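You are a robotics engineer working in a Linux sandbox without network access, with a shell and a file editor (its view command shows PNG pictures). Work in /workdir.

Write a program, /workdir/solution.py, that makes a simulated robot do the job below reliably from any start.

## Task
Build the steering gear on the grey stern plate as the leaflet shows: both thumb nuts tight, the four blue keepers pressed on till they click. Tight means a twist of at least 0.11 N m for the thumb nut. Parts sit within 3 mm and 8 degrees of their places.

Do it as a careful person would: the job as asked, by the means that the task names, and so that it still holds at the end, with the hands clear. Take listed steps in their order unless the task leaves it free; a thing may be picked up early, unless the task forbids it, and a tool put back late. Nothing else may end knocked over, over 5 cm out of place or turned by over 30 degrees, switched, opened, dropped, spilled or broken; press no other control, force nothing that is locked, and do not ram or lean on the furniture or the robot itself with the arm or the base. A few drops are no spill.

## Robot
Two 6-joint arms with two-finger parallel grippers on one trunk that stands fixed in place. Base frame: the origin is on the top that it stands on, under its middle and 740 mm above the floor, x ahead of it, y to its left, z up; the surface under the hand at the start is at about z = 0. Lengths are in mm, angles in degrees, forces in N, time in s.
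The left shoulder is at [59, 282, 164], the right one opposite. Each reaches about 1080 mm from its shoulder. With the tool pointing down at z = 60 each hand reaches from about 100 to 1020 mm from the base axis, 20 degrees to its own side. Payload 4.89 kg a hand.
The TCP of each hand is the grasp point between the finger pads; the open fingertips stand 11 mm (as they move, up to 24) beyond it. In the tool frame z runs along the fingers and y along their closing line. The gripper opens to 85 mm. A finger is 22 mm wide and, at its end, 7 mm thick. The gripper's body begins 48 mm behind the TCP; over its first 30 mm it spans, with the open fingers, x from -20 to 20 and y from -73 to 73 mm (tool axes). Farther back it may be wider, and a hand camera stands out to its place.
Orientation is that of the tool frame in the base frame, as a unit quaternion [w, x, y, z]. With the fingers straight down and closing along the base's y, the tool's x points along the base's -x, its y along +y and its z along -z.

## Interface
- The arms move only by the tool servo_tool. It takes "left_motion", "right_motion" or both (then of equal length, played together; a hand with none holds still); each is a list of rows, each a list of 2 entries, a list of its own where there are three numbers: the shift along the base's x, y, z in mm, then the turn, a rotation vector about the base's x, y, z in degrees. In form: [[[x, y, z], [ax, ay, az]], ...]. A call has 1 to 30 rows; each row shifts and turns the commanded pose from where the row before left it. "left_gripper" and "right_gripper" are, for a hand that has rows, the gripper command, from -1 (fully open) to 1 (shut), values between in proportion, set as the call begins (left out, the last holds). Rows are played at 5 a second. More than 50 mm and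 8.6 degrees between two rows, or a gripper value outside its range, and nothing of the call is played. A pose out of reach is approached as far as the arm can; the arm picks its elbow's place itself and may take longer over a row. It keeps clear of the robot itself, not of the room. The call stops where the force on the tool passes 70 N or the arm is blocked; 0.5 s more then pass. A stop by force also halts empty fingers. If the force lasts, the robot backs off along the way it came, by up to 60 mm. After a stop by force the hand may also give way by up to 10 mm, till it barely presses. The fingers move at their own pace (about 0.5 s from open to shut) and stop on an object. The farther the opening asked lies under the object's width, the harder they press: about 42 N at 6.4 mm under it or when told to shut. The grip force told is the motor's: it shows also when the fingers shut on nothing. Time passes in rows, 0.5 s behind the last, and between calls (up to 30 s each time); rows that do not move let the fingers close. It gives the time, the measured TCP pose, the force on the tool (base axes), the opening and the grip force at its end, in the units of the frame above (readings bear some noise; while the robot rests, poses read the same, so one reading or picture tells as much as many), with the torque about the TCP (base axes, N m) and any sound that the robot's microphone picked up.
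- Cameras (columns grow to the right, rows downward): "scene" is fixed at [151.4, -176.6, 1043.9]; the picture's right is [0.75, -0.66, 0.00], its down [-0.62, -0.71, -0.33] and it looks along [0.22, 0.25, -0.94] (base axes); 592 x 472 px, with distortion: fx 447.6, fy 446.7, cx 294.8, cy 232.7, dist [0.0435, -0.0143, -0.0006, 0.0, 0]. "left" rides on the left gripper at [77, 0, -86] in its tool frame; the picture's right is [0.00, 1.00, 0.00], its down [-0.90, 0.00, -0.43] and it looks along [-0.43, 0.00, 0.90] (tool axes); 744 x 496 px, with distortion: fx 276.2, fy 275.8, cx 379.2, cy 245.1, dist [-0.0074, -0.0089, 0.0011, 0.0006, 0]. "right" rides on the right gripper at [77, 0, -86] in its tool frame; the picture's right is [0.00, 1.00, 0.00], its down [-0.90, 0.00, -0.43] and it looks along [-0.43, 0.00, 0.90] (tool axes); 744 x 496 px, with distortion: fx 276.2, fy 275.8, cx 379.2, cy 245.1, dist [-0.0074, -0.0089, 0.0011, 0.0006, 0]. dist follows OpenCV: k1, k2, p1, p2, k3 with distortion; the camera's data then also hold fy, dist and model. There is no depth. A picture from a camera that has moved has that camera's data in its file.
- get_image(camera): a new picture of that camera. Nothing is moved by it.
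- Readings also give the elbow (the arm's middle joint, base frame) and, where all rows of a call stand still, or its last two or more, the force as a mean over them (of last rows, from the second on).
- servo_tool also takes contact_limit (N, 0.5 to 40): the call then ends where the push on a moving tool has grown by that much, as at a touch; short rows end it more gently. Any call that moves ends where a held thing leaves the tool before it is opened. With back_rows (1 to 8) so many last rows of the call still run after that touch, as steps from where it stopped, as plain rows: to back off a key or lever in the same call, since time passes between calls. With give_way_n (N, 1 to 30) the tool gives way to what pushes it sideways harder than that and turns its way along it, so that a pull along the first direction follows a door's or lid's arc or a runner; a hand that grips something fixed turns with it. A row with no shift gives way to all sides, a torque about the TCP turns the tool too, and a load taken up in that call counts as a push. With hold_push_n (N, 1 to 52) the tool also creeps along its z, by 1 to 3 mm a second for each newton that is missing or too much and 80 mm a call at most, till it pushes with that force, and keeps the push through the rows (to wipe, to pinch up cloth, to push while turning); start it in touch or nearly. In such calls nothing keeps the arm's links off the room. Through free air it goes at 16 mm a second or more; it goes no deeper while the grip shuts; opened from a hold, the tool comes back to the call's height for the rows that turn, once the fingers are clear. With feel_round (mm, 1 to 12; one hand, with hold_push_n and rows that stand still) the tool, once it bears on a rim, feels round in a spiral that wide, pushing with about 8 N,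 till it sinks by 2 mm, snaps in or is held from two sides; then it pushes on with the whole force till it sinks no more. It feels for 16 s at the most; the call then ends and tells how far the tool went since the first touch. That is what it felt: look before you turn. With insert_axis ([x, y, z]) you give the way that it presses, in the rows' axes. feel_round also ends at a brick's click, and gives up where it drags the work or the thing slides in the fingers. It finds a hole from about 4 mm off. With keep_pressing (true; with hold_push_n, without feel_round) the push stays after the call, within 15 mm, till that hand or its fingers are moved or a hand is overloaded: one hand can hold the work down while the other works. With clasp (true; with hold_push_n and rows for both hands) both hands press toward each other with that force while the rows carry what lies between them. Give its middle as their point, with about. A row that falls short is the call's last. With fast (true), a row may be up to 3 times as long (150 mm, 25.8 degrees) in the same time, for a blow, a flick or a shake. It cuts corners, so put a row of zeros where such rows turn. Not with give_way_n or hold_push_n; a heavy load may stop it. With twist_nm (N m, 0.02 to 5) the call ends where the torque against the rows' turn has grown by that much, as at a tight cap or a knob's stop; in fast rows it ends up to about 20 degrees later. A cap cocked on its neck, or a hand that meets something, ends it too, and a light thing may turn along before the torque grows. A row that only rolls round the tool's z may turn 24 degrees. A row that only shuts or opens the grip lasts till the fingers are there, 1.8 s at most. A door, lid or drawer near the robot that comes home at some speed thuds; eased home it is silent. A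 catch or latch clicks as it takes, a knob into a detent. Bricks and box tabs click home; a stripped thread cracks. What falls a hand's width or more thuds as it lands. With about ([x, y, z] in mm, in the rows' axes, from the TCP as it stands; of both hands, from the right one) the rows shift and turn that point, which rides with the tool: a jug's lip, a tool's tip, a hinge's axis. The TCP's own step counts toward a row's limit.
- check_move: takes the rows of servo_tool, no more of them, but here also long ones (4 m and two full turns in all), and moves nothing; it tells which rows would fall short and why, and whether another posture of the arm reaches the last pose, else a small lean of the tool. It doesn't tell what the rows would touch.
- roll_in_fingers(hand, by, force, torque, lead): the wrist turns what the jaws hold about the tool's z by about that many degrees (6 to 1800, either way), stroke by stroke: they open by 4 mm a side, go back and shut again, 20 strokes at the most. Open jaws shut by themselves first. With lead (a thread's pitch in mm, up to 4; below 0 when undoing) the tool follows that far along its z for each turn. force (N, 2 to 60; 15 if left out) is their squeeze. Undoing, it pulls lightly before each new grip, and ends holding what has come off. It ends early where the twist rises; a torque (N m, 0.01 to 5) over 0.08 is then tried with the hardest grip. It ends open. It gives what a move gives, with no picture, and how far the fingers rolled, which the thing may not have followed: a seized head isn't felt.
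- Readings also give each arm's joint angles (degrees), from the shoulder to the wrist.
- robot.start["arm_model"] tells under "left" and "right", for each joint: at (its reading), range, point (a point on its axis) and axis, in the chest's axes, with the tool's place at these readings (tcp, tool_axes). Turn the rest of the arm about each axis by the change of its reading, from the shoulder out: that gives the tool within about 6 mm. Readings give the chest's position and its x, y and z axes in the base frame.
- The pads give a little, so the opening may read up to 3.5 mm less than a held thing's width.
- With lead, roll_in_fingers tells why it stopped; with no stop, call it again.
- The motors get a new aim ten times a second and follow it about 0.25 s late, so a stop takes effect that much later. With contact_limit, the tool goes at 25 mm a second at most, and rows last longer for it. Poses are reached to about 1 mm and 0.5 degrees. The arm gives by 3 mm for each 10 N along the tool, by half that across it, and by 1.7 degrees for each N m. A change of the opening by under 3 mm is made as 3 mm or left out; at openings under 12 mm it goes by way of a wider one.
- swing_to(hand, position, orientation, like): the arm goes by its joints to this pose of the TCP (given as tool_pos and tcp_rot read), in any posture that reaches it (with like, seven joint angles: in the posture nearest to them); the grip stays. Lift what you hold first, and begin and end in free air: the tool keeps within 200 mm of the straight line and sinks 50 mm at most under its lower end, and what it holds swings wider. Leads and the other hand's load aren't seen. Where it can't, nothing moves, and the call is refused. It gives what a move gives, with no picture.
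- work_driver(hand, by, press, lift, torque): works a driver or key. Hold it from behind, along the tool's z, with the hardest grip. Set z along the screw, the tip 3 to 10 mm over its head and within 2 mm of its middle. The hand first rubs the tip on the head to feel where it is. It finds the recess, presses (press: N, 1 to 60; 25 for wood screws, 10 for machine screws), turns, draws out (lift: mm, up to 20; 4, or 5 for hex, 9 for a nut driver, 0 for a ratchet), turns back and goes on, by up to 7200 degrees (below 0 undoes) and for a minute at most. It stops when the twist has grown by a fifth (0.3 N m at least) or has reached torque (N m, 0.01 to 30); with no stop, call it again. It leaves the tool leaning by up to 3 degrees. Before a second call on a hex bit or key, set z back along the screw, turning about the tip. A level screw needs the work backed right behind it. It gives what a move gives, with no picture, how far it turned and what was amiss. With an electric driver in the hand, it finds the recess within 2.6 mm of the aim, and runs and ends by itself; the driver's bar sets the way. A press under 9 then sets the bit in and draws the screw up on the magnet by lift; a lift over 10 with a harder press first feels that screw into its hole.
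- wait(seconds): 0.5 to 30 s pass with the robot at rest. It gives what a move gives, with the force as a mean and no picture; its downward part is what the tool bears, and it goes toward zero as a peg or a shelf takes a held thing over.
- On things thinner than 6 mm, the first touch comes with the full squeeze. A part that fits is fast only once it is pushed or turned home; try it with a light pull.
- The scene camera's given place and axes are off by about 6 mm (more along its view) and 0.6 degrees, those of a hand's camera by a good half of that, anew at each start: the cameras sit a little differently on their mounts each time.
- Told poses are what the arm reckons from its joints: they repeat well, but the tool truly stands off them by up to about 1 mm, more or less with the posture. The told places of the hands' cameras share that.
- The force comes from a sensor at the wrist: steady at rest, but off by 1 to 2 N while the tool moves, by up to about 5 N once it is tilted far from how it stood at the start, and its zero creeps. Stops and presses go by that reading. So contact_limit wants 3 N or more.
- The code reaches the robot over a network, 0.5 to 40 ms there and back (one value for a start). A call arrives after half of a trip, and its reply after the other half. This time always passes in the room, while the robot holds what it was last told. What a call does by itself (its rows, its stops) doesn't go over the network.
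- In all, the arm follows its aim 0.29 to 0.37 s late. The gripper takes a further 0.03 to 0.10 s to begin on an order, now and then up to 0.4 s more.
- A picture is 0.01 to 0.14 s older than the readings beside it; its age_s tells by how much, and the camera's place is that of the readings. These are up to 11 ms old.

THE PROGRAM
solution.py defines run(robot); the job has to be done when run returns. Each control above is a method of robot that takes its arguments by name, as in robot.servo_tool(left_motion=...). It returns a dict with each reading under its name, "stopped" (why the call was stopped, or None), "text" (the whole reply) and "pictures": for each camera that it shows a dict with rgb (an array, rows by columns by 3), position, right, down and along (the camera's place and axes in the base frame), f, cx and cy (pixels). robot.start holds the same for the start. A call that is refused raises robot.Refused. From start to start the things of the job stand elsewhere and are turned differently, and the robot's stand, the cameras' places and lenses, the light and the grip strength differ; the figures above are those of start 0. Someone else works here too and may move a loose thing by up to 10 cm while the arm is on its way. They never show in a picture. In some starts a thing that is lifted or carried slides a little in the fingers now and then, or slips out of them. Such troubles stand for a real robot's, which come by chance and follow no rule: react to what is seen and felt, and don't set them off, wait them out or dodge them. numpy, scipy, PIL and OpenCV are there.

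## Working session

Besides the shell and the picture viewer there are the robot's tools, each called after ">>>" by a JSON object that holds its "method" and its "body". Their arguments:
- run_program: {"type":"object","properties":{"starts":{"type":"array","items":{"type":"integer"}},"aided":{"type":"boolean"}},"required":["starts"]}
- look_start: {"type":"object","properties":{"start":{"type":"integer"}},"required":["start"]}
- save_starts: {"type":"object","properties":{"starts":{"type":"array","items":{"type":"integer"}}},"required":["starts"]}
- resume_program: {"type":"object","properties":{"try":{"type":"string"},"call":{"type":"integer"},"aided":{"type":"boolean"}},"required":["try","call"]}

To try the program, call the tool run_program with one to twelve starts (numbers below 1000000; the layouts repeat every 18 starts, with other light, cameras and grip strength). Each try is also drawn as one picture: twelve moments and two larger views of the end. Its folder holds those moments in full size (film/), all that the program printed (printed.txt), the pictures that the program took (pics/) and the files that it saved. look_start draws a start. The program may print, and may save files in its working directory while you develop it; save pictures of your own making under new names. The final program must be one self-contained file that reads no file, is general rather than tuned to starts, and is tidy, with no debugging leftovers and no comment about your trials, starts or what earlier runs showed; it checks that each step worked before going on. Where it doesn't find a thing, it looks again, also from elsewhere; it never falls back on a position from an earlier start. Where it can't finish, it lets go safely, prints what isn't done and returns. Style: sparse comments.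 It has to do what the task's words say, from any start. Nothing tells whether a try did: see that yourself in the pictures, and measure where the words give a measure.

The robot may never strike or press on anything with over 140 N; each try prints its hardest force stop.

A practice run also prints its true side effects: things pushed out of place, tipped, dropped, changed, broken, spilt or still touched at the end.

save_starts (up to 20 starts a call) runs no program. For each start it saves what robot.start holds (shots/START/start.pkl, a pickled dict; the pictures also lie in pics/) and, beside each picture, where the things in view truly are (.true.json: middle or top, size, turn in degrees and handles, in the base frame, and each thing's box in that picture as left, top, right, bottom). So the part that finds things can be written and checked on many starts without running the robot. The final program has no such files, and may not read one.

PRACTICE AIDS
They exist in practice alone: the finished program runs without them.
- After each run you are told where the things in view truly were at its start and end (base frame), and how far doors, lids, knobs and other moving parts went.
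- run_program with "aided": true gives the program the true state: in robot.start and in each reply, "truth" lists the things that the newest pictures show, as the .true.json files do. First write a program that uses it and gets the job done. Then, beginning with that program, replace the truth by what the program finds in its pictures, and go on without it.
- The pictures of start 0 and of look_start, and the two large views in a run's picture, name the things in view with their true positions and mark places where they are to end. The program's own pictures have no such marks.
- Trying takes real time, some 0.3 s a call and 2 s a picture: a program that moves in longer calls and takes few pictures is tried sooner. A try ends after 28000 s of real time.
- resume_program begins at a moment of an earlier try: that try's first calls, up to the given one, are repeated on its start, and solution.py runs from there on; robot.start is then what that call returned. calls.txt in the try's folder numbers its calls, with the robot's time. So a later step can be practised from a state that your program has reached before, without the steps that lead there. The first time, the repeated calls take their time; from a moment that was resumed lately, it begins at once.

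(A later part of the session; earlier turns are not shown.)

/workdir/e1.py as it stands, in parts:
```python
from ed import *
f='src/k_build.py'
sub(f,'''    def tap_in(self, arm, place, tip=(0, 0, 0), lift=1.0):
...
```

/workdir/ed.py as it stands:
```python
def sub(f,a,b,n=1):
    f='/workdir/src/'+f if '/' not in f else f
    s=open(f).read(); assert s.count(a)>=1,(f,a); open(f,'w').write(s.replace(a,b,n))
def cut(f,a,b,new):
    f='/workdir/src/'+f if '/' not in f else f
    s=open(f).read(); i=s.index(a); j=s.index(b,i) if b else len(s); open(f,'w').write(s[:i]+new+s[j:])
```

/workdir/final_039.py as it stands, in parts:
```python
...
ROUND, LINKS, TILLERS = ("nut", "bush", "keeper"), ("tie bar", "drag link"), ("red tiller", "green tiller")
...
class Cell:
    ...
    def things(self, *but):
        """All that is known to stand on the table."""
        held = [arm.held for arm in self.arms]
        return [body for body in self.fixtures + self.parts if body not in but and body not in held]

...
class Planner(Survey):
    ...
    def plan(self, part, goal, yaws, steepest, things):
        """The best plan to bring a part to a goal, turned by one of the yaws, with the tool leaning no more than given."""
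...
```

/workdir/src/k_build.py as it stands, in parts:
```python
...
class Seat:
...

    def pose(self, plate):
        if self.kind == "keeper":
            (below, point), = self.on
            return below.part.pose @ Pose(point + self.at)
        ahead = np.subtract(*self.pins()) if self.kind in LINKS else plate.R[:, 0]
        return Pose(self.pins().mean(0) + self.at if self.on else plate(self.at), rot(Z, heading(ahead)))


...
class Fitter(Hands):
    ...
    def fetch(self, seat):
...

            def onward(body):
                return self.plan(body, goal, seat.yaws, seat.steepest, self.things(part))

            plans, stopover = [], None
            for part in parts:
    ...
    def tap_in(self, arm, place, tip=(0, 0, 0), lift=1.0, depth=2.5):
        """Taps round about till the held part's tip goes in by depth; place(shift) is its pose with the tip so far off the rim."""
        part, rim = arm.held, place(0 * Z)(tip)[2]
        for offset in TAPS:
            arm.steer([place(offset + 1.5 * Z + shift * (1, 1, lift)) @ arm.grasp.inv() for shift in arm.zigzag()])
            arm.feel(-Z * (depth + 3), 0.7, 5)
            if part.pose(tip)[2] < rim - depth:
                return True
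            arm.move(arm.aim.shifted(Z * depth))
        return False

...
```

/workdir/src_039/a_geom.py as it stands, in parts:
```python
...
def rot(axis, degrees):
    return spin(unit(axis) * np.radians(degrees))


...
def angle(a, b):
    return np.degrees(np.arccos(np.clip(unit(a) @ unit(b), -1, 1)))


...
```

>>> {"method": "run_program", "body": {"starts": [83,80,84,81,85,86,87,88]}}

```text
start 83: the program ran to its end; ended at 1750 s after 1376 calls; force stops 0; side effects: none; picture: runs/040_start83/film.png
truly, at the start (base frame, mm): steering servo middle [319.0, -311.0, 32.0], turned 37.0 degrees; rudder bush middle [520.0, 296.0, 14.0], turned 161.0 degrees; rudder bush middle [202.0, -88.0, 14.0], turned -67.0 degrees; red tiller middle [341.0, 218.0, 11.0], turned 43.0 degrees; green tiller middle [291.0, -120.0, 11.0], turned 177.0 degrees; servo horn middle [210.0, 75.0, 10.0], turned 94.0 degrees; tie bar middle [496.0, 69.0, 14.0], turned -97.0 degrees; drag link middle [455.0, 70.0, 15.0], turned -90.0 degrees; thumb nut middle [232.0, 119.0, 12.0], turned -32.0 degrees; thumb nut middle [218.0, -187.0, 11.0], turned -65.0 degrees; link keeper middle [433.0, -13.0, 7.0], turned -171.0 degrees; link keeper middle [157.0, 48.0, 7.0], turned -9.0 degrees; link keeper middle [466.0, 257.0, 7.0], turned 171.0 degrees; link keeper middle [430.0, -244.0, 7.0], turned -121.0 degrees; leaflet middle [646.0, 31.0, 133.0], turned -93.0 degrees; fore deck middle [535.0, 441.0, 9.0], turned -90.0 degrees
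truly, at the end (base frame, mm): steering servo middle [270.0, 110.0, 45.0], turned -90.0 degrees; rudder bush middle [370.0, 119.0, 50.0], turned 141.0 degrees; rudder bush middle [371.0, 19.0, 50.0], turned -90.0 degrees; red tiller middle [350.0, 120.0, 57.0], turned -90.0 degrees; green tiller middle [336.0, 19.0, 57.0], turned -90.0 degrees; servo horn middle [285.0, 96.0, 73.0], turned -90.0 degrees; tie bar middle [329.0, 70.0, 71.0], turned -90.0 degrees; drag link middle [300.0, 58.0, 70.0], turned -91.0 degrees; thumb nut middle [270.0, 151.0, 63.0], turned -85.0 degrees; thumb nut middle [270.0, 69.0, 63.0], turned -159.0 degrees; link keeper middle [300.0, 19.0, 79.0], turned 158.0 degrees; link keeper middle [301.0, 96.0, 80.0], turned -39.0 degrees; link keeper middle [329.0, 120.0, 80.0], turned 134.0 degrees; link keeper middle [330.0, 19.0, 80.0], turned -78.0 degrees; leaflet middle [646.0, 31.0, 133.0], turned -93.0 degrees; wheelhouse roof middle [280.0, 390.0, 12.0], turned -90.0 degrees
Trouble while trying to fit the keeper: the keeper isn't where it was
The steering gear is built.
calls 1376 time 1750.4 cpu 199

start 80: the program ran to its end; ended at 2035 s after 1457 calls; force stops 0; side effects: none; picture: runs/040_start80/film.png
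truly, at the start (base frame, mm): steering servo middle [148.0, -32.0, 32.0], turned 73.0 degrees; rudder bush middle [366.0, 278.0, 14.0], turned 97.0 degrees; rudder bush middle [352.0, -379.0, 14.0], turned 16.0 degrees; red tiller middle [285.0, 264.0, 9.0], turned -122.0 degrees; green tiller middle [348.0, 21.0, 21.0], turned 0.0 degrees; servo horn middle [295.0, -268.0, 10.0], turned -116.0 degrees; tie bar middle [441.0, 22.0, 14.0], turned -95.0 degrees; drag link middle [405.0, 20.0, 15.0], turned -90.0 degrees; thumb nut middle [130.0, 258.0, 11.0], turned 77.0 degrees; thumb nut middle [298.0, -361.0, 11.0], turned -1.0 degrees; link keeper middle [153.0, 138.0, 7.0], turned 3.0 degrees; link keeper middle [131.0, 57.0, 7.0], turned -76.0 degrees; link keeper middle [431.0, -71.0, 7.0], turned 156.0 degrees; link keeper middle [183.0, -289.0, 7.0], turned 163.0 degrees; leaflet middle [614.0, -20.0, 133.0], turned -90.0 degrees; fore deck middle [485.0, 391.0, 9.0], turned -90.0 degrees
truly, at the end (base frame, mm): steering servo middle [220.0, 60.0, 45.0], turned -91.0 degrees; rudder bush middle [320.0, 70.0, 50.0], turned 82.0 degrees; rudder bush middle [321.0, -30.0, 50.0], turned 45.0 degrees; red tiller middle [300.0, 70.0, 57.0], turned -90.0 degrees; green tiller middle [286.0, -30.0, 57.0], turned -89.0 degrees; servo horn middle [234.0, 46.0, 73.0], turned -91.0 degrees; tie bar middle [279.0, 20.0, 71.0], turned -89.0 degrees; drag link middle [250.0, 8.0, 70.0], turned -90.0 degrees; thumb nut middle [220.0, 19.0, 63.0], turned 63.0 degrees; thumb nut middle [220.0, 101.0, 63.0], turned 49.0 degrees; link keeper middle [280.0, -30.0, 80.0], turned 39.0 degrees; link keeper middle [250.0, -31.0, 79.0], turned -115.0 degrees; link keeper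 middle [279.0, 70.0, 80.0], turned -148.0 degrees; link keeper middle [250.0, 46.0, 80.0], turned 134.0 degrees; leaflet middle [614.0, -20.0, 133.0], turned -90.0 degrees; wheelhouse roof middle [230.0, 340.0, 12.0], turned -90.0 degrees
The steering gear is built.
calls 1457 time 2035.4 cpu 195

start 84: the program ran to its end; ended at 2089 s after 1503 calls; force stops 0; side effects: none; picture: runs/040_start84/film.png
truly, at the start (base frame, mm): steering servo middle [519.0, -239.0, 32.0], turned 96.0 degrees; rudder bush middle [178.0, -21.0, 14.0], turned 5.0 degrees; rudder bush middle [492.0, -91.0, 14.0], turned 7.0 degrees; red tiller middle [411.0, 81.0, 13.0], turned -178.0 degrees; green tiller middle [419.0, -301.0, 7.0], turned 106.0 degrees; servo horn middle [342.0, -252.0, 10.0], turned -164.0 degrees; tie bar middle [505.0, 70.0, 14.0], turned -90.0 degrees; drag link middle [455.0, 70.0, 15.0], turned -90.0 degrees; thumb nut middle [115.0, 187.0, 11.0], turned -120.0 degrees; thumb nut middle [183.0, 94.0, 11.0], turned 133.0 degrees; link keeper middle [491.0, 156.0, 7.0], turned -105.0 degrees; link keeper middle [438.0, -2.0, 7.0], turned 68.0 degrees; link keeper middle [460.0, -50.0, 7.0], turned 112.0 degrees; link keeper middle [230.0, 27.0, 7.0], turned -13.0 degrees; leaflet middle [664.0, 30.0, 133.0], turned -90.0 degrees; fore deck middle [535.0, 441.0, 9.0], turned -90.0 degrees
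truly, at the end (base frame, mm): steering servo middle [270.0, 110.0, 45.0], turned -90.0 degrees; rudder bush middle [371.0, 20.0, 50.0], turned -2.0 degrees; rudder bush middle [370.0, 120.0, 50.0], turned 33.0 degrees; red tiller middle [351.0, 120.0, 57.0], turned -91.0 degrees; green tiller middle [336.0, 20.0, 57.0], turned -90.0 degrees; servo horn middle [285.0, 96.0, 73.0], turned -90.0 degrees; tie bar middle [330.0, 70.0, 71.0], turned -90.0 degrees; drag link middle [300.0, 58.0, 70.0], turned -90.0 degrees; thumb nut middle [270.0, 151.0, 63.0], turned -119.0 degrees; thumb nut middle [270.0, 69.0, 63.0], turned 153.0 degrees; link keeper middle [330.0, 120.0, 80.0], turned -138.0 degrees; link keeper middle [300.0, 20.0, 79.0], turned 25.0 degrees; link keeper middle [330.0, 20.0, 80.0], turned 155.0 degrees; link keeper middle [301.0, 96.0, 80.0], turned -22.0 degrees; leaflet middle [664.0, 30.0, 133.0], turned -90.0 degrees; wheelhouse roof middle [280.0, 390.0, 12.0], turned -90.0 degrees
Trouble while trying to fit the bush: the left arm didn't arrive: stopped in row 4 (left hand): the held thing left the tool; the commanded pose is now the measured one
Trouble while trying to fit the red tiller: the fingers met something on the way to the red tiller
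Trouble while trying to fit the red tiller: the red tiller doesn't sit well in the fingers
The steering gear is built.
calls 1503 time 2088.6 cpu 229

start 81: the program ran to its end; ended at 1656 s after 1259 calls; force stops 0; side effects: none; picture: runs/040_start81/film.png
truly, at the start (base frame, mm): steering servo middle [103.0, -106.0, 32.0], turned 79.0 degrees; rudder bush middle [262.0, 293.0, 18.0], turned -80.0 degrees; rudder bush middle [511.0, -166.0, 14.0], turned 138.0 degrees; red tiller middle [216.0, -26.0, 7.0], turned -62.0 degrees; green tiller middle [251.0, -102.0, 11.0], turned 25.0 degrees; servo horn middle [525.0, -287.0, 10.0], turned -130.0 degrees; tie bar middle [514.0, 75.0, 14.0], turned -87.0 degrees; drag link middle [455.0, 70.0, 15.0], turned -90.0 degrees; thumb nut middle [561.0, 282.0, 11.0], turned -48.0 degrees; thumb nut middle [357.0, -39.0, 12.0], turned 129.0 degrees; link keeper middle [205.0, 245.0, 7.0], turned -64.0 degrees; link keeper middle [415.0, 139.0, 7.0], turned -22.0 degrees; link keeper middle [440.0, -23.0, 7.0], turned -15.0 degrees; link keeper middle [423.0, 92.0, 7.0], turned -97.0 degrees; leaflet middle [647.0, 28.0, 133.0], turned -91.0 degrees; fore deck middle [535.0, 441.0, 9.0], turned -90.0 degrees
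truly, at the end (base frame, mm): steering servo middle [270.0, 110.0, 45.0], turned -90.0 degrees; rudder bush middle [370.0, 20.0, 50.0], turned -63.0 degrees; rudder bush middle [370.0, 120.0, 50.0], turned -136.0 degrees; red tiller middle [350.0, 119.0, 57.0], turned -89.0 degrees; green tiller middle [336.0, 20.0, 57.0], turned -90.0 degrees; servo horn middle [285.0, 96.0, 73.0], turned -90.0 degrees; tie bar middle [330.0, 70.0, 71.0], turned -90.0 degrees; drag link middle [300.0, 58.0, 70.0], turned -90.0 degrees; thumb nut middle [270.0, 69.0, 63.0], turned 115.0 degrees; thumb nut middle [270.0, 151.0, 63.0], turned 50.0 degrees; link keeper middle [299.0, 20.0, 79.0], turned -78.0 degrees; link keeper middle [301.0, 96.0, 80.0], turned -54.0 degrees; link keeper middle [329.0, 119.0, 80.0], turned -44.0 degrees; link keeper middle [329.0, 20.0, 80.0], turned -159.0 degrees; leaflet middle [647.0, 28.0, 133.0], turned -91.0 degrees; wheelhouse roof middle [280.0, 390.0, 12.0], turned -90.0 degrees
The steering gear is built.
calls 1259 time 1656.5 cpu 182

start 85: the program ran to its end; ended at 2008 s after 1488 calls; force stops 0; side effects: none; picture: runs/040_start85/film.png
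truly, at the start (base frame, mm): steering servo middle [210.0, -315.0, 32.0], turned -102.0 degrees; rudder bush middle [227.0, 2.0, 14.0], turned 28.0 degrees; rudder bush middle [128.0, -213.0, 14.0], turned -55.0 degrees; red tiller middle [312.0, 215.0, 11.0], turned -179.0 degrees; green tiller middle [280.0, -160.0, 7.0], turned 3.0 degrees; servo horn middle [420.0, -20.0, 10.0], turned 132.0 degrees; tie bar middle [495.0, 72.0, 14.0], turned -83.0 degrees; drag link middle [455.0, 70.0, 15.0], turned -90.0 degrees; thumb nut middle [213.0, 162.0, 11.0], turned 47.0 degrees; thumb nut middle [497.0, -31.0, 11.0], turned 28.0 degrees; link keeper middle [423.0, 155.0, 7.0], turned 11.0 degrees; link keeper middle [372.0, 334.0, 7.0], turned 14.0 degrees; link keeper middle [469.0, -177.0, 7.0], turned 156.0 degrees; link keeper middle [475.0, -141.0, 7.0], turned 68.0 degrees; leaflet middle [664.0, 27.0, 133.0], turned -92.0 degrees; fore deck middle [535.0, 441.0, 9.0], turned -90.0 degrees
truly, at the end (base frame, mm): steering servo middle [270.0, 110.0, 45.0], turned -90.0 degrees; rudder bush middle [371.0, 120.0, 50.0], turned 0.0 degrees; rudder bush middle [371.0, 20.0, 50.0], turned -90.0 degrees; red tiller middle [351.0, 121.0, 57.0], turned -91.0 degrees; green tiller middle [336.0, 20.0, 57.0], turned -91.0 degrees; servo horn middle [285.0, 97.0, 73.0], turned -89.0 degrees; tie bar middle [330.0, 71.0, 71.0], turned -90.0 degrees; drag link middle [300.0, 59.0, 70.0], turned -90.0 degrees; thumb nut middle [270.0, 151.0, 63.0], turned -68.0 degrees; thumb nut middle [270.0, 69.0, 63.0], turned -64.0 degrees; link keeper middle [330.0, 121.0, 80.0], turned -16.0 degrees; link keeper middle [301.0, 97.0, 80.0], turned 0.0 degrees; link keeper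 middle [330.0, 21.0, 80.0], turned -123.0 degrees; link keeper middle [300.0, 21.0, 79.0], turned 114.0 degrees; leaflet middle [664.0, 27.0, 133.0], turned -92.0 degrees; wheelhouse roof middle [280.0, 390.0, 12.0], turned -90.0 degrees
Trouble while trying to fit the horn: the horn isn't where it was
The steering gear is built.
calls 1488 time 2007.8 cpu 204

start 86: the program ran to its end; ended at 1750 s after 1343 calls; force stops 0; side effects: none; picture: runs/040_start86/film.png
truly, at the start (base frame, mm): steering servo middle [186.0, -263.0, 32.0], turned -175.0 degrees; rudder bush middle [508.0, 186.0, 14.0], turned -6.0 degrees; rudder bush middle [219.0, -6.0, 14.0], turned -81.0 degrees; red tiller middle [452.0, 248.0, 7.0], turned -177.0 degrees; green tiller middle [422.0, -59.0, 9.0], turned -90.0 degrees; servo horn middle [177.0, -145.0, 10.0], turned 72.0 degrees; tie bar middle [495.0, 77.0, 14.0], turned -90.0 degrees; drag link middle [459.0, 64.0, 14.0], turned -89.0 degrees; thumb nut middle [209.0, 227.0, 11.0], turned -167.0 degrees; thumb nut middle [540.0, -245.0, 11.0], turned 69.0 degrees; link keeper middle [133.0, 104.0, 7.0], turned 127.0 degrees; link keeper middle [398.0, 177.0, 7.0], turned 42.0 degrees; link keeper middle [503.0, -56.0, 7.0], turned -81.0 degrees; link keeper middle [355.0, -212.0, 7.0], turned -162.0 degrees; leaflet middle [658.0, 19.0, 133.0], turned -88.0 degrees; fore deck middle [535.0, 441.0, 9.0], turned -90.0 degrees
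truly, at the end (base frame, mm): steering servo middle [270.0, 110.0, 45.0], turned -91.0 degrees; rudder bush middle [370.0, 120.0, 50.0], turned -34.0 degrees; rudder bush middle [370.0, 20.0, 50.0], turned -110.0 degrees; red tiller middle [350.0, 120.0, 57.0], turned -90.0 degrees; green tiller middle [336.0, 20.0, 57.0], turned -90.0 degrees; servo horn middle [284.0, 96.0, 73.0], turned -91.0 degrees; tie bar middle [329.0, 70.0, 71.0], turned -90.0 degrees; drag link middle [300.0, 58.0, 70.0], turned 89.0 degrees; thumb nut middle [270.0, 151.0, 63.0], turned -162.0 degrees; thumb nut middle [270.0, 69.0, 63.0], turned 105.0 degrees; link keeper middle [300.0, 96.0, 80.0], turned 147.0 degrees; link keeper middle [329.0, 120.0, 80.0], turned -25.0 degrees; link keeper middle [329.0, 20.0, 80.0], turned -50.0 degrees; link keeper middle [299.0, 20.0, 79.0], turned -111.0 degrees; leaflet middle [658.0, 19.0, 133.0], turned -88.0 degrees; wheelhouse roof middle [280.0, 390.0, 12.0], turned -90.0 degrees
Trouble while trying to fit the red tiller: the left arm didn't arrive: stopped in row 4 (left hand): the held thing left the tool; the commanded pose is now the measured one
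Trouble while trying to fit the red tiller: the left arm didn't arrive: stopped in row 6 (left hand): the held thing left the tool; the commanded pose is now the measured one
Trouble while trying to fit the green tiller: the right arm didn't arrive: stopped in row 10 (right hand): the held thing left the tool; the commanded pose is now the measured one
The steering gear is built.
calls 1343 time 1749.6 cpu 189

start 87: the program ran to its end; ended at 2600 s after 1904 calls; force stops 0; side effects: none; picture: runs/040_start87/film.png
truly, at the start (base frame, mm): steering servo middle [156.0, -142.0, 32.0], turned -84.0 degrees; rudder bush middle [317.0, 213.0, 18.0], turned 162.0 degrees; rudder bush middle [353.0, -262.0, 14.0], turned 23.0 degrees; red tiller middle [165.0, 25.0, 9.0], turned -22.0 degrees; green tiller middle [266.0, -79.0, 13.0], turned 76.0 degrees; servo horn middle [109.0, -182.0, 10.0], turned 174.0 degrees; tie bar middle [484.0, -36.0, 3.0], turned -90.0 degrees; drag link middle [405.0, 20.0, 15.0], turned -90.0 degrees; thumb nut middle [555.0, 226.0, 11.0], turned 155.0 degrees; thumb nut middle [257.0, 131.0, 12.0], turned -173.0 degrees; link keeper middle [410.0, 285.0, 7.0], turned 94.0 degrees; link keeper middle [410.0, 120.0, 7.0], turned 166.0 degrees; link keeper middle [340.0, -403.0, 7.0], turned -142.0 degrees; link keeper middle [431.0, -245.0, 7.0], turned 12.0 degrees; leaflet middle [609.0, -36.0, 133.0], turned -91.0 degrees
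truly, at the end (base frame, mm): steering servo middle [220.0, 60.0, 45.0], turned -91.0 degrees; rudder bush middle [321.0, -30.0, 50.0], turned 135.0 degrees; rudder bush middle [320.0, 70.0, 50.0], turned -52.0 degrees; red tiller middle [300.0, 70.0, 57.0], turned -90.0 degrees; green tiller middle [286.0, -30.0, 57.0], turned -90.0 degrees; servo horn middle [234.0, 46.0, 73.0], turned -91.0 degrees; tie bar middle [280.0, 20.0, 71.0], turned -90.0 degrees; drag link middle [250.0, 8.0, 70.0], turned -90.0 degrees; thumb nut middle [220.0, 101.0, 63.0], turned -174.0 degrees; thumb nut middle [220.0, 19.0, 63.0], turned 140.0 degrees; link keeper middle [280.0, -30.0, 80.0], turned 42.0 degrees; link keeper middle [250.0, 46.0, 80.0], turned -29.0 degrees; link keeper middle [250.0, -30.0, 79.0], turned -99.0 degrees; link keeper middle [279.0, 69.0, 80.0], turned 71.0 degrees; leaflet middle [609.0, -36.0, 133.0], turned -91.0 degrees; wheelhouse roof middle [230.0, 340.0, 12.0], turned -90.0 degrees
Trouble while trying to fit the bush: the bush isn't where it was
Trouble while trying to fit the horn: the right arm didn't arrive: stopped in row 17 (right hand): the held thing left the tool; the commanded pose is now the measured one
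Trouble while trying to fit the horn: the left arm didn't arrive: stopped in row 5 (left hand): the held thing left the tool; the commanded pose is now the measured one
Trouble while trying to fit the keeper: the left arm didn't arrive: stopped in row 5 (left hand): the held thing left the tool; the commanded pose is now the measured one
The steering gear is built.
calls 1904 time 2600.5 cpu 284

start 88: the program ran to its end; ended at 1511 s after 1142 calls; force stops 0; side effects: none; picture: runs/040_start88/film.png
truly, at the start (base frame, mm): steering servo middle [73.0, -82.0, 32.0], turned -8.0 degrees; rudder bush middle [214.0, -35.0, 14.0], turned 6.0 degrees; rudder bush middle [331.0, -307.0, 14.0], turned -39.0 degrees; red tiller middle [445.0, -166.0, 7.0], turned 114.0 degrees; green tiller middle [512.0, -283.0, 7.0], turned -28.0 degrees; servo horn middle [475.0, -327.0, 10.0], turned -19.0 degrees; tie bar middle [496.0, -36.0, 14.0], turned -85.0 degrees; drag link middle [455.0, -30.0, 15.0], turned -90.0 degrees; thumb nut middle [153.0, 46.0, 11.0], turned 114.0 degrees; thumb nut middle [414.0, -338.0, 11.0], turned 32.0 degrees; link keeper middle [194.0, 153.0, 7.0], turned 21.0 degrees; link keeper middle [116.0, 138.0, 7.0], turned 46.0 degrees; link keeper middle [297.0, 86.0, 7.0], turned -57.0 degrees; leaflet middle [642.0, -3.0, 133.0], turned -89.0 degrees; aft deck middle [405.0, 346.0, 16.0], turned -90.0 degrees; wheelhouse roof middle [280.0, 290.0, 12.0], turned -90.0 degrees
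truly, at the end (base frame, mm): steering servo middle [270.0, 10.0, 45.0], turned -90.0 degrees; rudder bush middle [370.0, 21.0, 50.0], turned 41.0 degrees; rudder bush middle [370.0, -80.0, 50.0], turned 18.0 degrees; red tiller middle [350.0, 21.0, 57.0], turned -91.0 degrees; green tiller middle [336.0, -80.0, 57.0], turned -90.0 degrees; servo horn middle [285.0, -4.0, 73.0], turned -90.0 degrees; tie bar middle [330.0, -29.0, 71.0], turned -90.0 degrees; drag link middle [300.0, -42.0, 70.0], turned -90.0 degrees; thumb nut middle [270.0, 51.0, 63.0], turned 67.0 degrees; thumb nut middle [270.0, -31.0, 63.0], turned 73.0 degrees; link keeper middle [329.0, -80.0, 80.0], turned 31.0 degrees; link keeper middle [329.0, 21.0, 80.0], turned 65.0 degrees; link keeper middle [299.0, -79.0, 79.0], turned -107.0 degrees; link keeper middle [301.0, -4.0, 80.0], turned -22.0 degrees; aft deck middle [405.0, 346.0, 16.0], turned -90.0 degrees; fore deck middle [535.0, 341.0, 9.0], turned -90.0 degrees
The steering gear is built.
calls 1142 time 1511.1 cpu 156
```

```bash
cd /workdir && grep -n "PICK\|PRINT\|STEP" runs/040_start86/log.txt | cut -c1-190 | sed -n 1,60p; grep -n -B14 "fingers met" runs/040_start84/log.txt | cut -c1-200; grep -n -B8 "sit well" runs/040_start84/log.txt | cut -c1-220
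```

```text
59:STEP fit the servo call 136 t 125.2 cpu 70
60:PICK servo at [-183.77 -333.47   -0.45] left lean 0/0 score 1.00 tip [ 0.  0. 23.] to [-100.   40.   12.] cpu 70
98:STEP fit the nut call 183 t 218.3 cpu 76
99:PICK nut at [ 169.77 -314.52   -1.47] right lean 1/0 score 0.93 tip [ 0.  0. 11.] to [-100.   -1.   52.] cpu 78
141:STEP tighten the nut call 236 t 278.6 cpu 83
203:STEP fit the nut call 301 t 415.4 cpu 84
204:PICK nut at [-160.84  156.61    0.62] right lean 1/0 score 0.86 tip [ 0.  0. 11.] to [-100.   81.   52.] cpu 85
243:STEP tighten the nut call 350 t 481.0 cpu 92
277:STEP fit the bush call 387 t 574.6 cpu 94
278:PICK bush at [137.97 115.64  -0.05] left lean 0/0 score 0.80 tip [ 0.   0.  20.3] to [ 0.  50.  35.6] cpu 97
315:STEP fit the bush call 432 t 633.2 cpu 100
316:PICK bush at [-150.54  -76.19    0.2 ] left lean 0/0 score 0.76 tip [ 0.   0.  20.3] to [ -0.  -50.   35.6] cpu 101
353:STEP fit the red tiller call 478 t 683.4 cpu 104
354:PICK red tiller at [ 62.33 184.14   7.97] left lean 3/0 score 0.65 tip [-0.  -2.  18.9] to [  73.71 -336.97   10.12] cpu 108
371:PRINT Trouble while trying to fit the red tiller: the left arm didn't arrive: stopped in row 4 (left hand): the held thing left the tool; the commanded pose is now the measured one
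379:STEP fit the red tiller call 505 t 716.9 cpu 108
390:STEP fit the red tiller call 522 t 738.0 cpu 114
400:PICK red tiller at [ 67.5  242.73   8.39] left lean 4/0 score 0.62 tip [ 0.   2.  18.9] to [  85.92 -344.01   10.09] cpu 121
416:PRINT Trouble while trying to fit the red tiller: the left arm didn't arrive: stopped in row 6 (left hand): the held thing left the tool; the commanded pose is now the measured one
424:STEP fit the red tiller call 563 t 796.0 cpu 122
434:PICK red tiller at [ 57.92 258.2    8.49] left lean 40/50 score -0.25 tip [0.89 3.31 6.55] to [ 0.25 50.4  63.95] cpu 126
470:STEP fit the green tiller call 623 t 871.4 cpu 129
471:PICK green tiller at [  62.85 -162.54   11.03] right lean 3/0 score 0.70 tip [ -0.  -4. -14.] to [  66.22 -364.96   10.07] cpu 132
502:PICK green tiller at [  65.9  -364.46    7.43] right lean 51/40 score -0.13 tip [0.   4.07 7.52] to [  0.1  -49.7   64.17] cpu 136
520:PRINT Trouble while trying to fit the green tiller: the right arm didn't arrive: stopped in row 10 (right hand): the held thing left the tool; the commanded pose is now the measured one
528:STEP fit the green tiller call 692 t 958.4 cpu 136
538:PICK green tiller at [  20.22 -310.23    7.49] right lean 51/40 score -0.01 tip [-0.   -2.53  8.81] to [  0.1  -49.7   64.17] cpu 139
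574:STEP fit the horn call 752 t 1032.8 cpu 142
575:PICK horn at [-179.23 -219.89    0.07] left lean 0/0 score 0.81 tip [0.  0.  5.7] to [-100.54   26.14   64.06] cpu 142
614:STEP fit the tie bar call 800 t 1098.8 cpu 145
615:PICK tie bar at [124.7    7.35  12.3 ] right lean 1/0 score 0.76 tip [ 0.  0. -1.] to [-40.15  -0.26  68.24] cpu 146
657:STEP fit the drag link call 851 t 1161.4 cpu 149
658:PICK drag link at [88.37 -5.98 12.42] left lean 1/0 score 0.68 tip [-10.   0.  -1.] to [-71.16 -12.78  67.03] cpu 151
703:STEP fit the keeper call 906 t 1233.4 cpu 154
704:PICK keeper at [ 27.54 107.19   0.76] left lean 1/0 score 0.86 tip [0.  0.  3.6] to [-40.37  50.22  73.39] cpu 157
744:STEP fit the keeper call 955 t 1289.8 cpu 160
745:PICK keeper at [ 132.34 -125.39   -0.56] right lean 1/0 score 0.86 tip [0.  0.  3.6] to [-41.66 -50.38  72.32] cpu 161
790:STEP fit the keeper call 1011 t 1353.8 cpu 164
791:PICK keeper at [ -15.58 -281.85   -0.45] right lean 1/0 score 0.85 tip [0.  0.  3.6] to [-71.82 -49.58  70.89] cpu 165
852:STEP fit the keeper call 1083 t 1438.6 cpu 168
853:PICK keeper at [-237.08   34.29    0.34] right lean 1/0 score 0.82 tip [0.  0.  3.6] to [-70.13  25.4   73.25] cpu 168
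890:STEP press the keeper on call 1129 t 1486.6 cpu 171
929:STEP press the keeper on call 1173 t 1539.9 cpu 173
964:STEP press the keeper on call 1213 t 1586.0 cpu 177
1001:STEP press the keeper on call 1255 t 1632.8 cpu 179
1035:STEP centre the linkage call 1293 t 1676.4 cpu 181
1063:STEP None call 1337 t 1742.0 cpu 189
1069:PRINT The steering gear is built.
397-#533 770s l serv grip<take p[ -1.45 -50.27 113.21] F[-0.8 -1.1 -0.1] T[ 0.16 -0.1  -0.01] g13.7/0.0  left joints allow a turn about the tool's z of: [180.0, -160.0]
398-#535 773s r serv glide<follow p[  37.5  -221.62  339.84] F[ 0.3 -0.3 -0.4] T[ 0.05  0.07 -0.02] g20.3/0.0  right joints allow a turn about the tool's z of: [110.0, -230.0]
399-#537 776s l serv glide<follow p[ 93.83  10.12 113.59] F[ 0.  -0.5  0.7] T[ 0.05 -0.05 -0.02] g13.7/0.1  left joints allow a turn about the tool's z of: [120.0, -220.0]
400-#539 776s l serv glide<take p[ 93.73  10.12 113.59] F[ 0.1 -0.5  0.8] T[ 0.06 -0.03 -0.03] g13.7/0.0  left joints allow a turn about the tool's z of: [120.0, -220.0]
401-#540 778s l wait take<pick p[ 93.73  10.12 113.59] F[-0.1 -0.5  0.9] T[ 0.07 -0.07 -0.02] g13.7/0.0  
402-CONFIRM drag 0.89/221 d0.5 tie  0.91/236 d0.7 *red  0.85/266 d0.8 keep 0.91/50 d0.8 keep 0.94/22 d0.3
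403-#542 779s l serv glide<take p[71.    8.37 60.45] F[0.9 0.  0.5] T[-0.01  0.09  0.03] g13.7/0.1  left joints allow a turn about the tool's z of: [120.0, -220.0]
404-#543 780s l wait take<pick p[71.    8.47 60.55] F[ 1.  -0.1  0.6] T[0.01 0.09 0.01] g13.7/0.0  
405-CONFIRM drag 0.86/149 d0.5 tie  0.81/146 d0.1 *red  0.90/245 d0.6 keep 0.83/88 d0.8 keep 0.00/0 d0.0
406-#545 782s l serv glide<take p[69.79  7.68 54.45] F[ 0.5 -0.3  0.5] T[0.04 0.04 0.  ] g13.7/0.0  left joints allow a turn about the tool's z of: [120.0, -220.0]
407-#546 784s l serv feel<take p[61.14  6.81 33.47] F[ 0.7 -0.8  0.7] T[ 0.11  0.06 -0.03] g13.7/0.0  left joints allow a turn about the tool's z of: [120.0, -220.0]
408-#547 785s l serv feel<take p[61.04  6.91 33.27] F[ 0.7 -0.9  1.1] T[ 0.1   0.04 -0.03] g13.7/0.0 stopped in row 3 (left hand): TOUCH left joints allow a turn about the tool's z of: [120.0, -220.0]
409-#548 786s l serv take<pick p[61.04  6.91 33.27] F[ 0.5 -0.3  1.1] T[ 0.06  0.04 -0.01] g13.7/0.0  left joints allow a turn about the tool's z of: [120.0, -220.0]
410-#549 787s l serv take<pick p[73.22  8.37 66.64] F[-0.1 -0.1 -0.2] T[0. 0. 0.] g13.7/0.1  left joints allow a turn about the tool's z of: [120.0, -220.0]
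411:PRINT Trouble while trying to fit the red tiller: the fingers met something on the way to the red tiller
493-#659 966s l serv glide<follow p[127.47 366.96 341.28] F[-0.9  0.7  1.2] T[-0.07 -0.15  0.  ] g14.8/0.0  left joints allow a turn about the tool's z of: [200.0, -140.0]
494-#661 972s r serv glide<follow p[  1.04  67.58 139.17] F[-0.4 -0.1 -0.9] T[-0.08 -0.03  0.01] g16.0/40.9  right joints allow a turn about the tool's z of: [20.0, -320.0]
495-#663 974s l serv grip<post_watcher p[127.37 367.16 341.08] F[-1.1  0.   0.9] T[ 0.03 -0.16  0.  ] g19.9/0.1  left joints allow a turn about the tool's z of: [200.0, -140.0]
496-#665 984s l serv glide<follow p[-163.16  108.22  325.8 ] F[-1.4 -0.9 -0.6] T[ 0.18 -0.09 -0.04] g19.9/0.0  left joints allow a turn about the tool's z of: [220.0, -120.0]
497-#666 986s l serv glide<follow p[-44.18 -10.27 176.19] F[-1.6 -1.5  0.2] T[ 0.19 -0.01  0.04] g19.9/0.1  left joints allow a turn about the tool's z of: [190.0, -150.0]
498-#668 987s l wait measure<measure p[-44.18 -10.67 176.19] F[-1.4 -1.1  0. ] T[ 0.17 -0.02 -0.01] g19.9/0.0  
499-#670 988s r wait measure<measure p[  1.04  67.28 139.17] F[-0.5  0.1 -0.9] T[-0.12 -0.04  0.01] g16.0/40.5  
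500-MEASURE m41 red tiller 0.32 at [  2.96  51.07 110.49] moved [2.02 0.78 0.73] [-3.   -3.15  1.57] tilt 4.1 sup [(array([ 0.97, 49.9 , 35.91]), '')] own [array([ 0.04,  0.34, -0.23]), array([ 0.42, -0.3 , -0.56])]
501:PRINT Trouble while trying to fit the red tiller: the red tiller doesn't sit well in the fingers
```

```bash
cd /workdir && cat src/i_grasp.py | sed -n 60,255p; grep -n "link\|tie" src/c_parts.py
```

```text
def squared(part):
    """The part, with its frame put the way that suits its handles where its symmetry leaves a choice."""
    z = part.pose.R[:, 2]
    if part.name in LINKS and z[2] < 0:
        part.pose = part.pose @ Pose((0, 0, 4.3), rot(X, 180))
    if part.name in ROUND and abs(z[2]) < 0.97:
        y = unit(np.cross(z, Z))
        part.pose = Pose(part.pose.p, np.array([np.cross(y, z), y, z]).T)
    return part


@functools.lru_cache(maxsize=None)
def finger_sweep(width):
    """The space that the fingers sweep as they shut on a width."""
    boxes, tip = [], tip_reach(width)
    for half, outer, end in ((11, 7.5, tip), (8, 13.5, tip - 6)):
        boxes += [(-half, half, *sorted((side * width / 2, side * (width / 2 + PLAY + outer))), tip - 38, end)
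                  for side in (1, -1)]
    return Shape(boxes, step=3)


def leeway(body, things, limit):
    near = [thing for thing in things if thing.distance(body.middle[None], 0)[0] < body.shape.radius + limit]
    return min([limit, body.points[:, 2].min() + 1] + [body.clearance(thing, limit) for thing in near])


def finger_room(tool, width, things):
    return leeway(Body(finger_sweep(width), tool), things, 3.0)


def hand_room(tool, width, things):
    """The hand's least clearance at a grasp and on its way there."""
    bodies = gripper_at(tool, width + 2 * PLAY)[1:]
    for back in (30, 60, 90):
        bodies += gripper_at(backed(tool, back), width + 2 * PLAY)
    return min(leeway(body, things, 20.0) for body in bodies)


class Plan:
    """An arm, its tool's pose in the part's frame, the width that it grips, and the part's pose to come."""

    def __init__(self, arm, tool, width, goal, score):
        self.arm, self.tool, self.width, self.goal, self.score = arm, tool, width, goal, score
        self.opening = width + 2 * PLAY


class Planner(Survey):
    """Chooses an arm and a grasp that serve both where a part lies and where it is to go."""

    def __init__(self, robot):
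        super().__init__(robot)
        self.spurned, self.costs = [], {}

    def strain(self, arm, tool):
        """How awkward a tool pose and the way to it are for an arm; infinite where it can't go there."""
        joints = [arm.joints(pose) for pose in (tool, backed(tool, 90), tool.shifted(Z * 90))]
        if (any(q is None for q in joints) or self.room(arm, joints, 30, hand=False, alone=True).min() < 8
                or any(arm is tried and max(tool.gap_to(pose)) < 25 for tried, pose in self.spurned)):
            return np.inf
        q = joints[0]
        return (0.12 * (q[5] / 150) ** 2 + 0.1 * ((q[4] - 90) / 70) ** 2 + 0.1 * ((q[2] - 105) / 55) ** 4
                - 1e-4 * outward(arm) * tool.p[1] + 0.04)

    def strains(self, tool):
        key = tuple(np.round(tool.R.ravel(), 1)), tuple(np.round(tool.p / 8))
        if key not in self.costs:
            self.costs[key] = np.array([self.strain(arm, tool) for arm in self.arms])
        return self.costs[key]

    def cramp(self, tool, width, things):
        """What speaks against the room for the fingers and the hand at a tool pose; nearby poses tell their part."""
        known = self.costs.setdefault((width, tuple(np.round(tool.R.ravel(), 2))), [])
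        rooms = np.array([(np.linalg.norm(tool.p - p), fingers, hand) for p, fingers, hand in known] + [(np.inf, 0, 0)])
        apart, fingers, hand = rooms.T
        if (fingers + apart <= 0.45).any() or (hand + apart <= 2.5).any():
            return np.inf
        fingers, hand = finger_room(tool, width, things), (hand - apart)[np.isfinite(hand)].max()
        if hand < 8:
            hand = hand_room(tool, width, things) if fingers > 0.45 else np.inf
        known.append((tool.p, fingers, hand))
        return 0.3 * (1 - fingers / 3) ** 2 + 0.3 * max(0, 1 - hand / 10) ** 2 if fingers > 0.45 and hand > 2.5 else np.inf

    def plan(self, part, goal, yaws, steepest, things):
        """The best plan to bring a part to a goal, turned by one of the yaws, with the tool leaning no more than given."""
        options = []
        for R, width, tips, merits in grasps(part.name):
            fine = True
            for pose, limit in ((part.pose, 62), (goal, steepest)):
                x, y, z = pose.R[2] @ R
                lean = np.degrees(np.arccos(np.clip(-z, -1, 1)))
                lowest = pose(tips)[:, 2] - 11 * abs(x) - (width / 2 + PLAY + 7.5) * abs(y)
                fine, merits = fine & (lean <= limit) & (lowest > 0.3), merits - lean / 250 - (lean / 110) ** 2
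            if fine.any():
                options.append((merits[fine], [R, width, tips[fine] - tip_reach(width) * R[:, 2]]))
        best, bar = None, -np.inf
        goals = [goal.turned(rot(Z, yaw)) for yaw in yaws]
        for merits, (R, width, places) in sorted(options, key=lambda option: -option[0][0]):
            if merits[0] < bar + 0.06:
                break
            first, costs = self.strains(part.pose @ Pose(places[0], R)), None
            for merit, place in zip(merits, places):
                tool, least = Pose(place, R), (first if costs is None else costs).min()
                if merit - least <= bar:
                    break
                merit -= self.cramp(part.pose @ tool, width, things)
                if merit - least <= bar:
                    continue
                if costs is None:
                    costs = first + [self.strains(turned @ tool) for turned in goals]
                for end in np.argsort(costs.min(1)):
                    score = merit - costs[end].min()
                    score -= self.cramp(goals[end] @ tool, width, things) if score > bar else 0
                    if score > bar:
                        best, bar = Plan(self.arms[costs[end].argmin()], tool, width, goals[end], score), score + 0.01
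            bar += 0.002
        return best

    def free_spots(self, part):
        """Places on the mat with room all round, the best first."""
        spots = np.array([(x, y, 0.0) for x in range(220, 520, 15) for y in range(-300, 300, 15)])
        spots = spots[np.abs(self.plate.pose.local(spots)[:, 1] + 80) < 300]
        room = np.min([thing.distance(spots + Z * 8) for thing in self.things(part) + self.zones], axis=0)
        merit = np.minimum(room, 55 + part.shape.radius) - 0.03 * np.linalg.norm(spots - self.plate.pose.p, axis=1)
        for _ in range(3):
            spot = spots[merit.argmax()]
            yield spot
            merit[np.linalg.norm(spots - spot, axis=1) < 120] = -np.inf

    def plan_stopover(self, part, onward):
        """A plan to lay a part down where onward(part) gives a plan, or else from where it can be stood upright."""
        things = self.things(part)
        best, others = RESTS[part.name]

        def laying(body, R, spot, yaws):
            return self.plan(body, resting(part.shape, R, spot).shifted(Z * 3), yaws, 55, things)

        for rests, spot in itertools.product((best, others), self.free_spots(part)):
            layings = [(laying(part, R, spot, ALL_ROUND[::2]), R) for R in rests]
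            layings = sorted((pair for pair in layings if pair[0]), key=lambda pair: -pair[0].score)[:2]
            if layings and rests is best and part.name in ROUND:
                return layings[0][0]
            plans = []
            for (_, R), turn in itertools.product(layings, ROUNDABOUT[::2]):
                lain = squared(Body(part.shape, resting(part.shape, turn @ R, spot), part.name))
                first = laying(part, turn @ R, spot, (0,))
                second = first and (onward(lain) if rests is best else laying(lain, best[0], spot, ALL_ROUND[::2]))
                if second:
                    plans.append((first.score + 2 * second.score, first))
            if plans:
                return max(plans, key=lambda pair: pair[0])[1]
        return None

    def plan_aside(self, part):
        """A plan to lay a part on a free spot, turned as far towards its best rest as a grasp allows."""
        turn = rotvec(between(part.pose.R @ RESTS[part.name][0][0][2], Z))
        for share, rise, spot in itertools.product((1, 0.6, 0), (3, 9), self.free_spots(part)):
            goal = resting(part.shape, spin(share * turn) @ part.pose.R, spot).shifted(Z * rise)
            if plan := self.plan(part, goal, ALL_ROUND[::2], 58, self.things(part)):
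                return plan
        return None

    def plan_shove(self, part):
        """The arm, the first pose of its shut fingers and their stroke that push a part to where it has most room."""
        things, ground = self.things(part), part.points[:, 2].min()
        tall = np.vstack([thing.points for thing in things])
        tall = tall[tall[:, 2] > ground + 3] - part.middle

        def openness(shift):
            return (np.hypot(*(tall - shift)[:, :2].T) - np.minimum(0.6 * tall[:, 2], 45)).min() + np.hypot(*shift[:2]) / 8

        def free(tool):
            fingers, *hand = gripper_at(tool, 0)
            return leeway(fingers, things, 2) > 0.8 and all(leeway(body, things, 4) > 2.5 for body in hand)

        strokes, snug = [], leeway(Body(part.shape, part.pose.shifted(2 * Z)), things, 0.3) - 0.3
        for way in (turn @ X for turn in ROUNDABOUT):
            shifts = list(itertools.takewhile(
                lambda shift: leeway(Body(part.shape, part.pose.shifted(shift + 2 * Z)), things, 1) > snug,
                np.outer(range(6, 85, 6), way)))
            if len(shifts) > 1:
                strokes.append((max(map(openness, shifts)), way, shifts))
        best, bar = None, openness(0 * Z) + 5
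        for promise, way, shifts in sorted(strokes, key=lambda stroke: -stroke[0]):
            starts = [np.r_[part.middle[:2], ground + rise] + aside * np.cross(Z, way)
                      for aside in (0, 4, -4) for rise in {1.5, part.middle[2] - ground}]
            for lean, start, azimuth in itertools.product((0, 25, 45, 60), starts, range(0, 360, 30)):
                if promise - lean / 10 <= bar:
                    break
                tools = (prod(start - way * back, azimuth, lean) for back in range(8, 90, 2))
                tool = next((tool for tool in tools if gripper_at(tool, 0)[0].clearance(part, 3) > 2.5), None)
                if not (tool and all(free(backed(tool, back)) for back in (0, 15, 30, 50, 75)) and self.strains(tool).min() < 1):
                    continue
                for shift in list(itertools.takewhile(lambda shift: free(tool.shifted(shift + 3 * way)), shifts))[1:]:
                    if openness(shift) - lean / 10 > bar:
                        best, bar = (self.arms[self.strains(tool).argmin()], tool, shift + 3 * way), openness(shift) - lean / 10
        return best
21:def link_shape(half):
65:    "tie bar": link_shape(50),
66:    "drag link": link_shape(38),
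69:KIT = {"drag link": 1, "tie bar": 1, "red tiller": 1, "green tiller": 1, "servo": 1, "bush": 2, "keeper": 4, "horn": 1, "nut": 2}
70:ROUND, LINKS, TILLERS = ("nut", "bush", "keeper"), ("tie bar", "drag link"), ("red tiller", "green tiller")
92:    links = both(12, h, h + 25, tip - 44, tip - 37)
95:        links += both(20, max(0.0, h * (110 - back) / 70 - 8), outer, tip - back, tip - back + 12)
96:    hand = Shape(links + [(-20, 20, -40, 40, -104, -48), (-55, -34, -19, 19, -121, -82)], [(0, 0, 38, -200, -103)],
```

```bash
cd /workdir && cat > e2.py <<'EOF'
from ed import *
f='src/k_build.py'
sub(f,'''            def onward(body):
                return self.plan(body, goal, seat.yaws, seat.steepest, self.things(part))
''','''            def onward(body):
                reversals = [yaw for yaw in seat.yaws if seat.kind in LINKS and angle(rot(Z, yaw) @ goal.R[:, 0], body.pose.R[:, 0]) > 135]
                return self.plan(body, goal, [yaw for yaw in seat.yaws if yaw not in reversals], seat.steepest, self.things(part))
''')
EOF
python3 e2.py && awk '{ if (length($0) > m) m = length($0) } END { print m }' final_039.py && awk 'length($0) > 130 {print FILENAME": "FNR": "length($0)}' src/*.py; sed -n 1,30p src/a_geom.py; grep -n "ALL_ROUND" src/*.py | head -3
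```

```text
132
src/i_grasp.py: 12: 131
src/i_grasp.py: 15: 132
src/k_build.py: 83: 139
src/k_build.py: 130: 131
"""Builds the model boat's steering gear on the stern plate (lengths in mm, angles in degrees)."""
import collections
import contextlib
import functools
import itertools
import re

import cv2
import numpy as np
from scipy import linalg, ndimage
from scipy.spatial import cKDTree
from scipy.spatial.distance import cdist
from scipy.spatial.transform import Rotation

X, Y, Z = np.eye(3)
DOWN = np.diag([-1.0, 1.0, -1.0])
SIDES = ("left", "right")


class Trouble(Exception):
    """A step didn't work."""


# ---------------------------------------------------------------- geometry

def unit(v):
    v = np.asarray(v, float)
    return v / np.linalg.norm(v, axis=-1, keepdims=True)


src/i_grasp.py:5:ALL_ROUND = tuple(range(0, 360, 15))
src/i_grasp.py:6:ROUNDABOUT = [rot(Z, yaw) for yaw in ALL_ROUND]
src/i_grasp.py:197:            layings = [(laying(part, R, spot, ALL_ROUND[::2]), R) for R in rests]
```

```bash
cd /workdir && cat > e3.py <<'EOF'
from ed import *
f='src/k_build.py'
sub(f,'''                reversals = [yaw for yaw in seat.yaws if seat.kind in LINKS and angle(rot(Z, yaw) @ goal.R[:, 0], body.pose.R[:, 0]) > 135]
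                return self.plan(body, goal, [yaw for yaw in seat.yaws if yaw not in reversals], seat.steepest, self.things(part))
''','''                return self.plan(body, goal, seat.yaws_for(body, goal), seat.steepest, self.things(part))
''')
sub(f,'''    def pose(self, plate):
''','''    def yaws_for(self, part, goal):
        """The ways round that a part may go on; a link that lies lengthwise isn't turned end for end."""
        return [yaw for yaw in self.yaws
                if self.kind not in LINKS or angle(rot(Z, yaw) @ goal.R[:, 0], part.pose.R[:, 0]) < 135]

    def pose(self, plate):
''')
sub(f,'''"""Taps round about till the held part's tip goes in by depth; place(shift) is its pose with the tip so far off the rim."""''',
'''"""Taps round about till the held part's tip is in by depth; place(shift) is its pose with the tip off the rim."""''')
EOF
python3 e3.py && python3 build.py && python3 -m pyflakes solution.py 2>&1 | head; python3 -c "import solution" && cp solution.py final_041.py && diff final_039.py solution.py; md5sum solution.py; grep -n "def angle" -A4 solution.py; grep -n "open(\|pickle\|truth" solution.py
```

```text
python3.13: No module named pyflakes
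1744a1745,1747
>         if early and angle(tool.R[:, 2], -Z) > 30 and np.linalg.norm(arm.at.p - tool.p) < 6:
>             arm.move(backed(arm.aim, 1).shifted(Z * 1.3))
>             early = arm.feel(tool.p + Z * 1.3 - arm.aim.p, 1, 3)
1952a1956,1960
>     def yaws_for(self, part, goal):
>         """The ways round that a part may go on; a link that lies lengthwise isn't turned end for end."""
>         return [yaw for yaw in self.yaws
>                 if self.kind not in LINKS or angle(rot(Z, yaw) @ goal.R[:, 0], part.pose.R[:, 0]) < 135]
> 
2006c2014
<                 return self.plan(body, goal, seat.yaws, seat.steepest, self.things(part))
---
>                 return self.plan(body, goal, seat.yaws_for(body, goal), seat.steepest, self.things(part))
2051,2052c2059,2060
<     def tap_in(self, arm, place, tip=(0, 0, 0), lift=1.0):
<         """Taps round about till the held part's tip goes in; place(shift) is its pose with the tip so far off the rim."""
---
>     def tap_in(self, arm, place, tip=(0, 0, 0), lift=1.0, depth=2.5):
>         """Taps round about till the held part's tip is in by depth; place(shift) is its pose with the tip off the rim."""
2056,2057c2064,2065
<             arm.feel(-Z * 5.5, 0.7, 5)
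<             if part.pose(tip)[2] < rim - 2.5:
---
>             arm.feel(-Z * (depth + 3), 0.7, 5)
>             if part.pose(tip)[2] < rim - depth:
2059c2067
<             arm.move(arm.aim.shifted(Z * 2.5))
---
>             arm.move(arm.aim.shifted(Z * depth))
2110c2118,2119
<             entered = self.hook_on(arm, seat) if seat.kind in LINKS else self.tap_in(arm, rim.shifted)
---
>             depth = 5.0 if seat.kind == "keeper" else 2.5
>             entered = self.hook_on(arm, seat) if seat.kind in LINKS else self.tap_in(arm, rim.shifted, depth=depth)
849cfd0a77ecf44d477506732c691f3b  solution.py
52:def angle(a, b):
53-    return np.degrees(np.arccos(np.clip(unit(a) @ unit(b), -1, 1)))
54-
55-
56-def heading(v):
```

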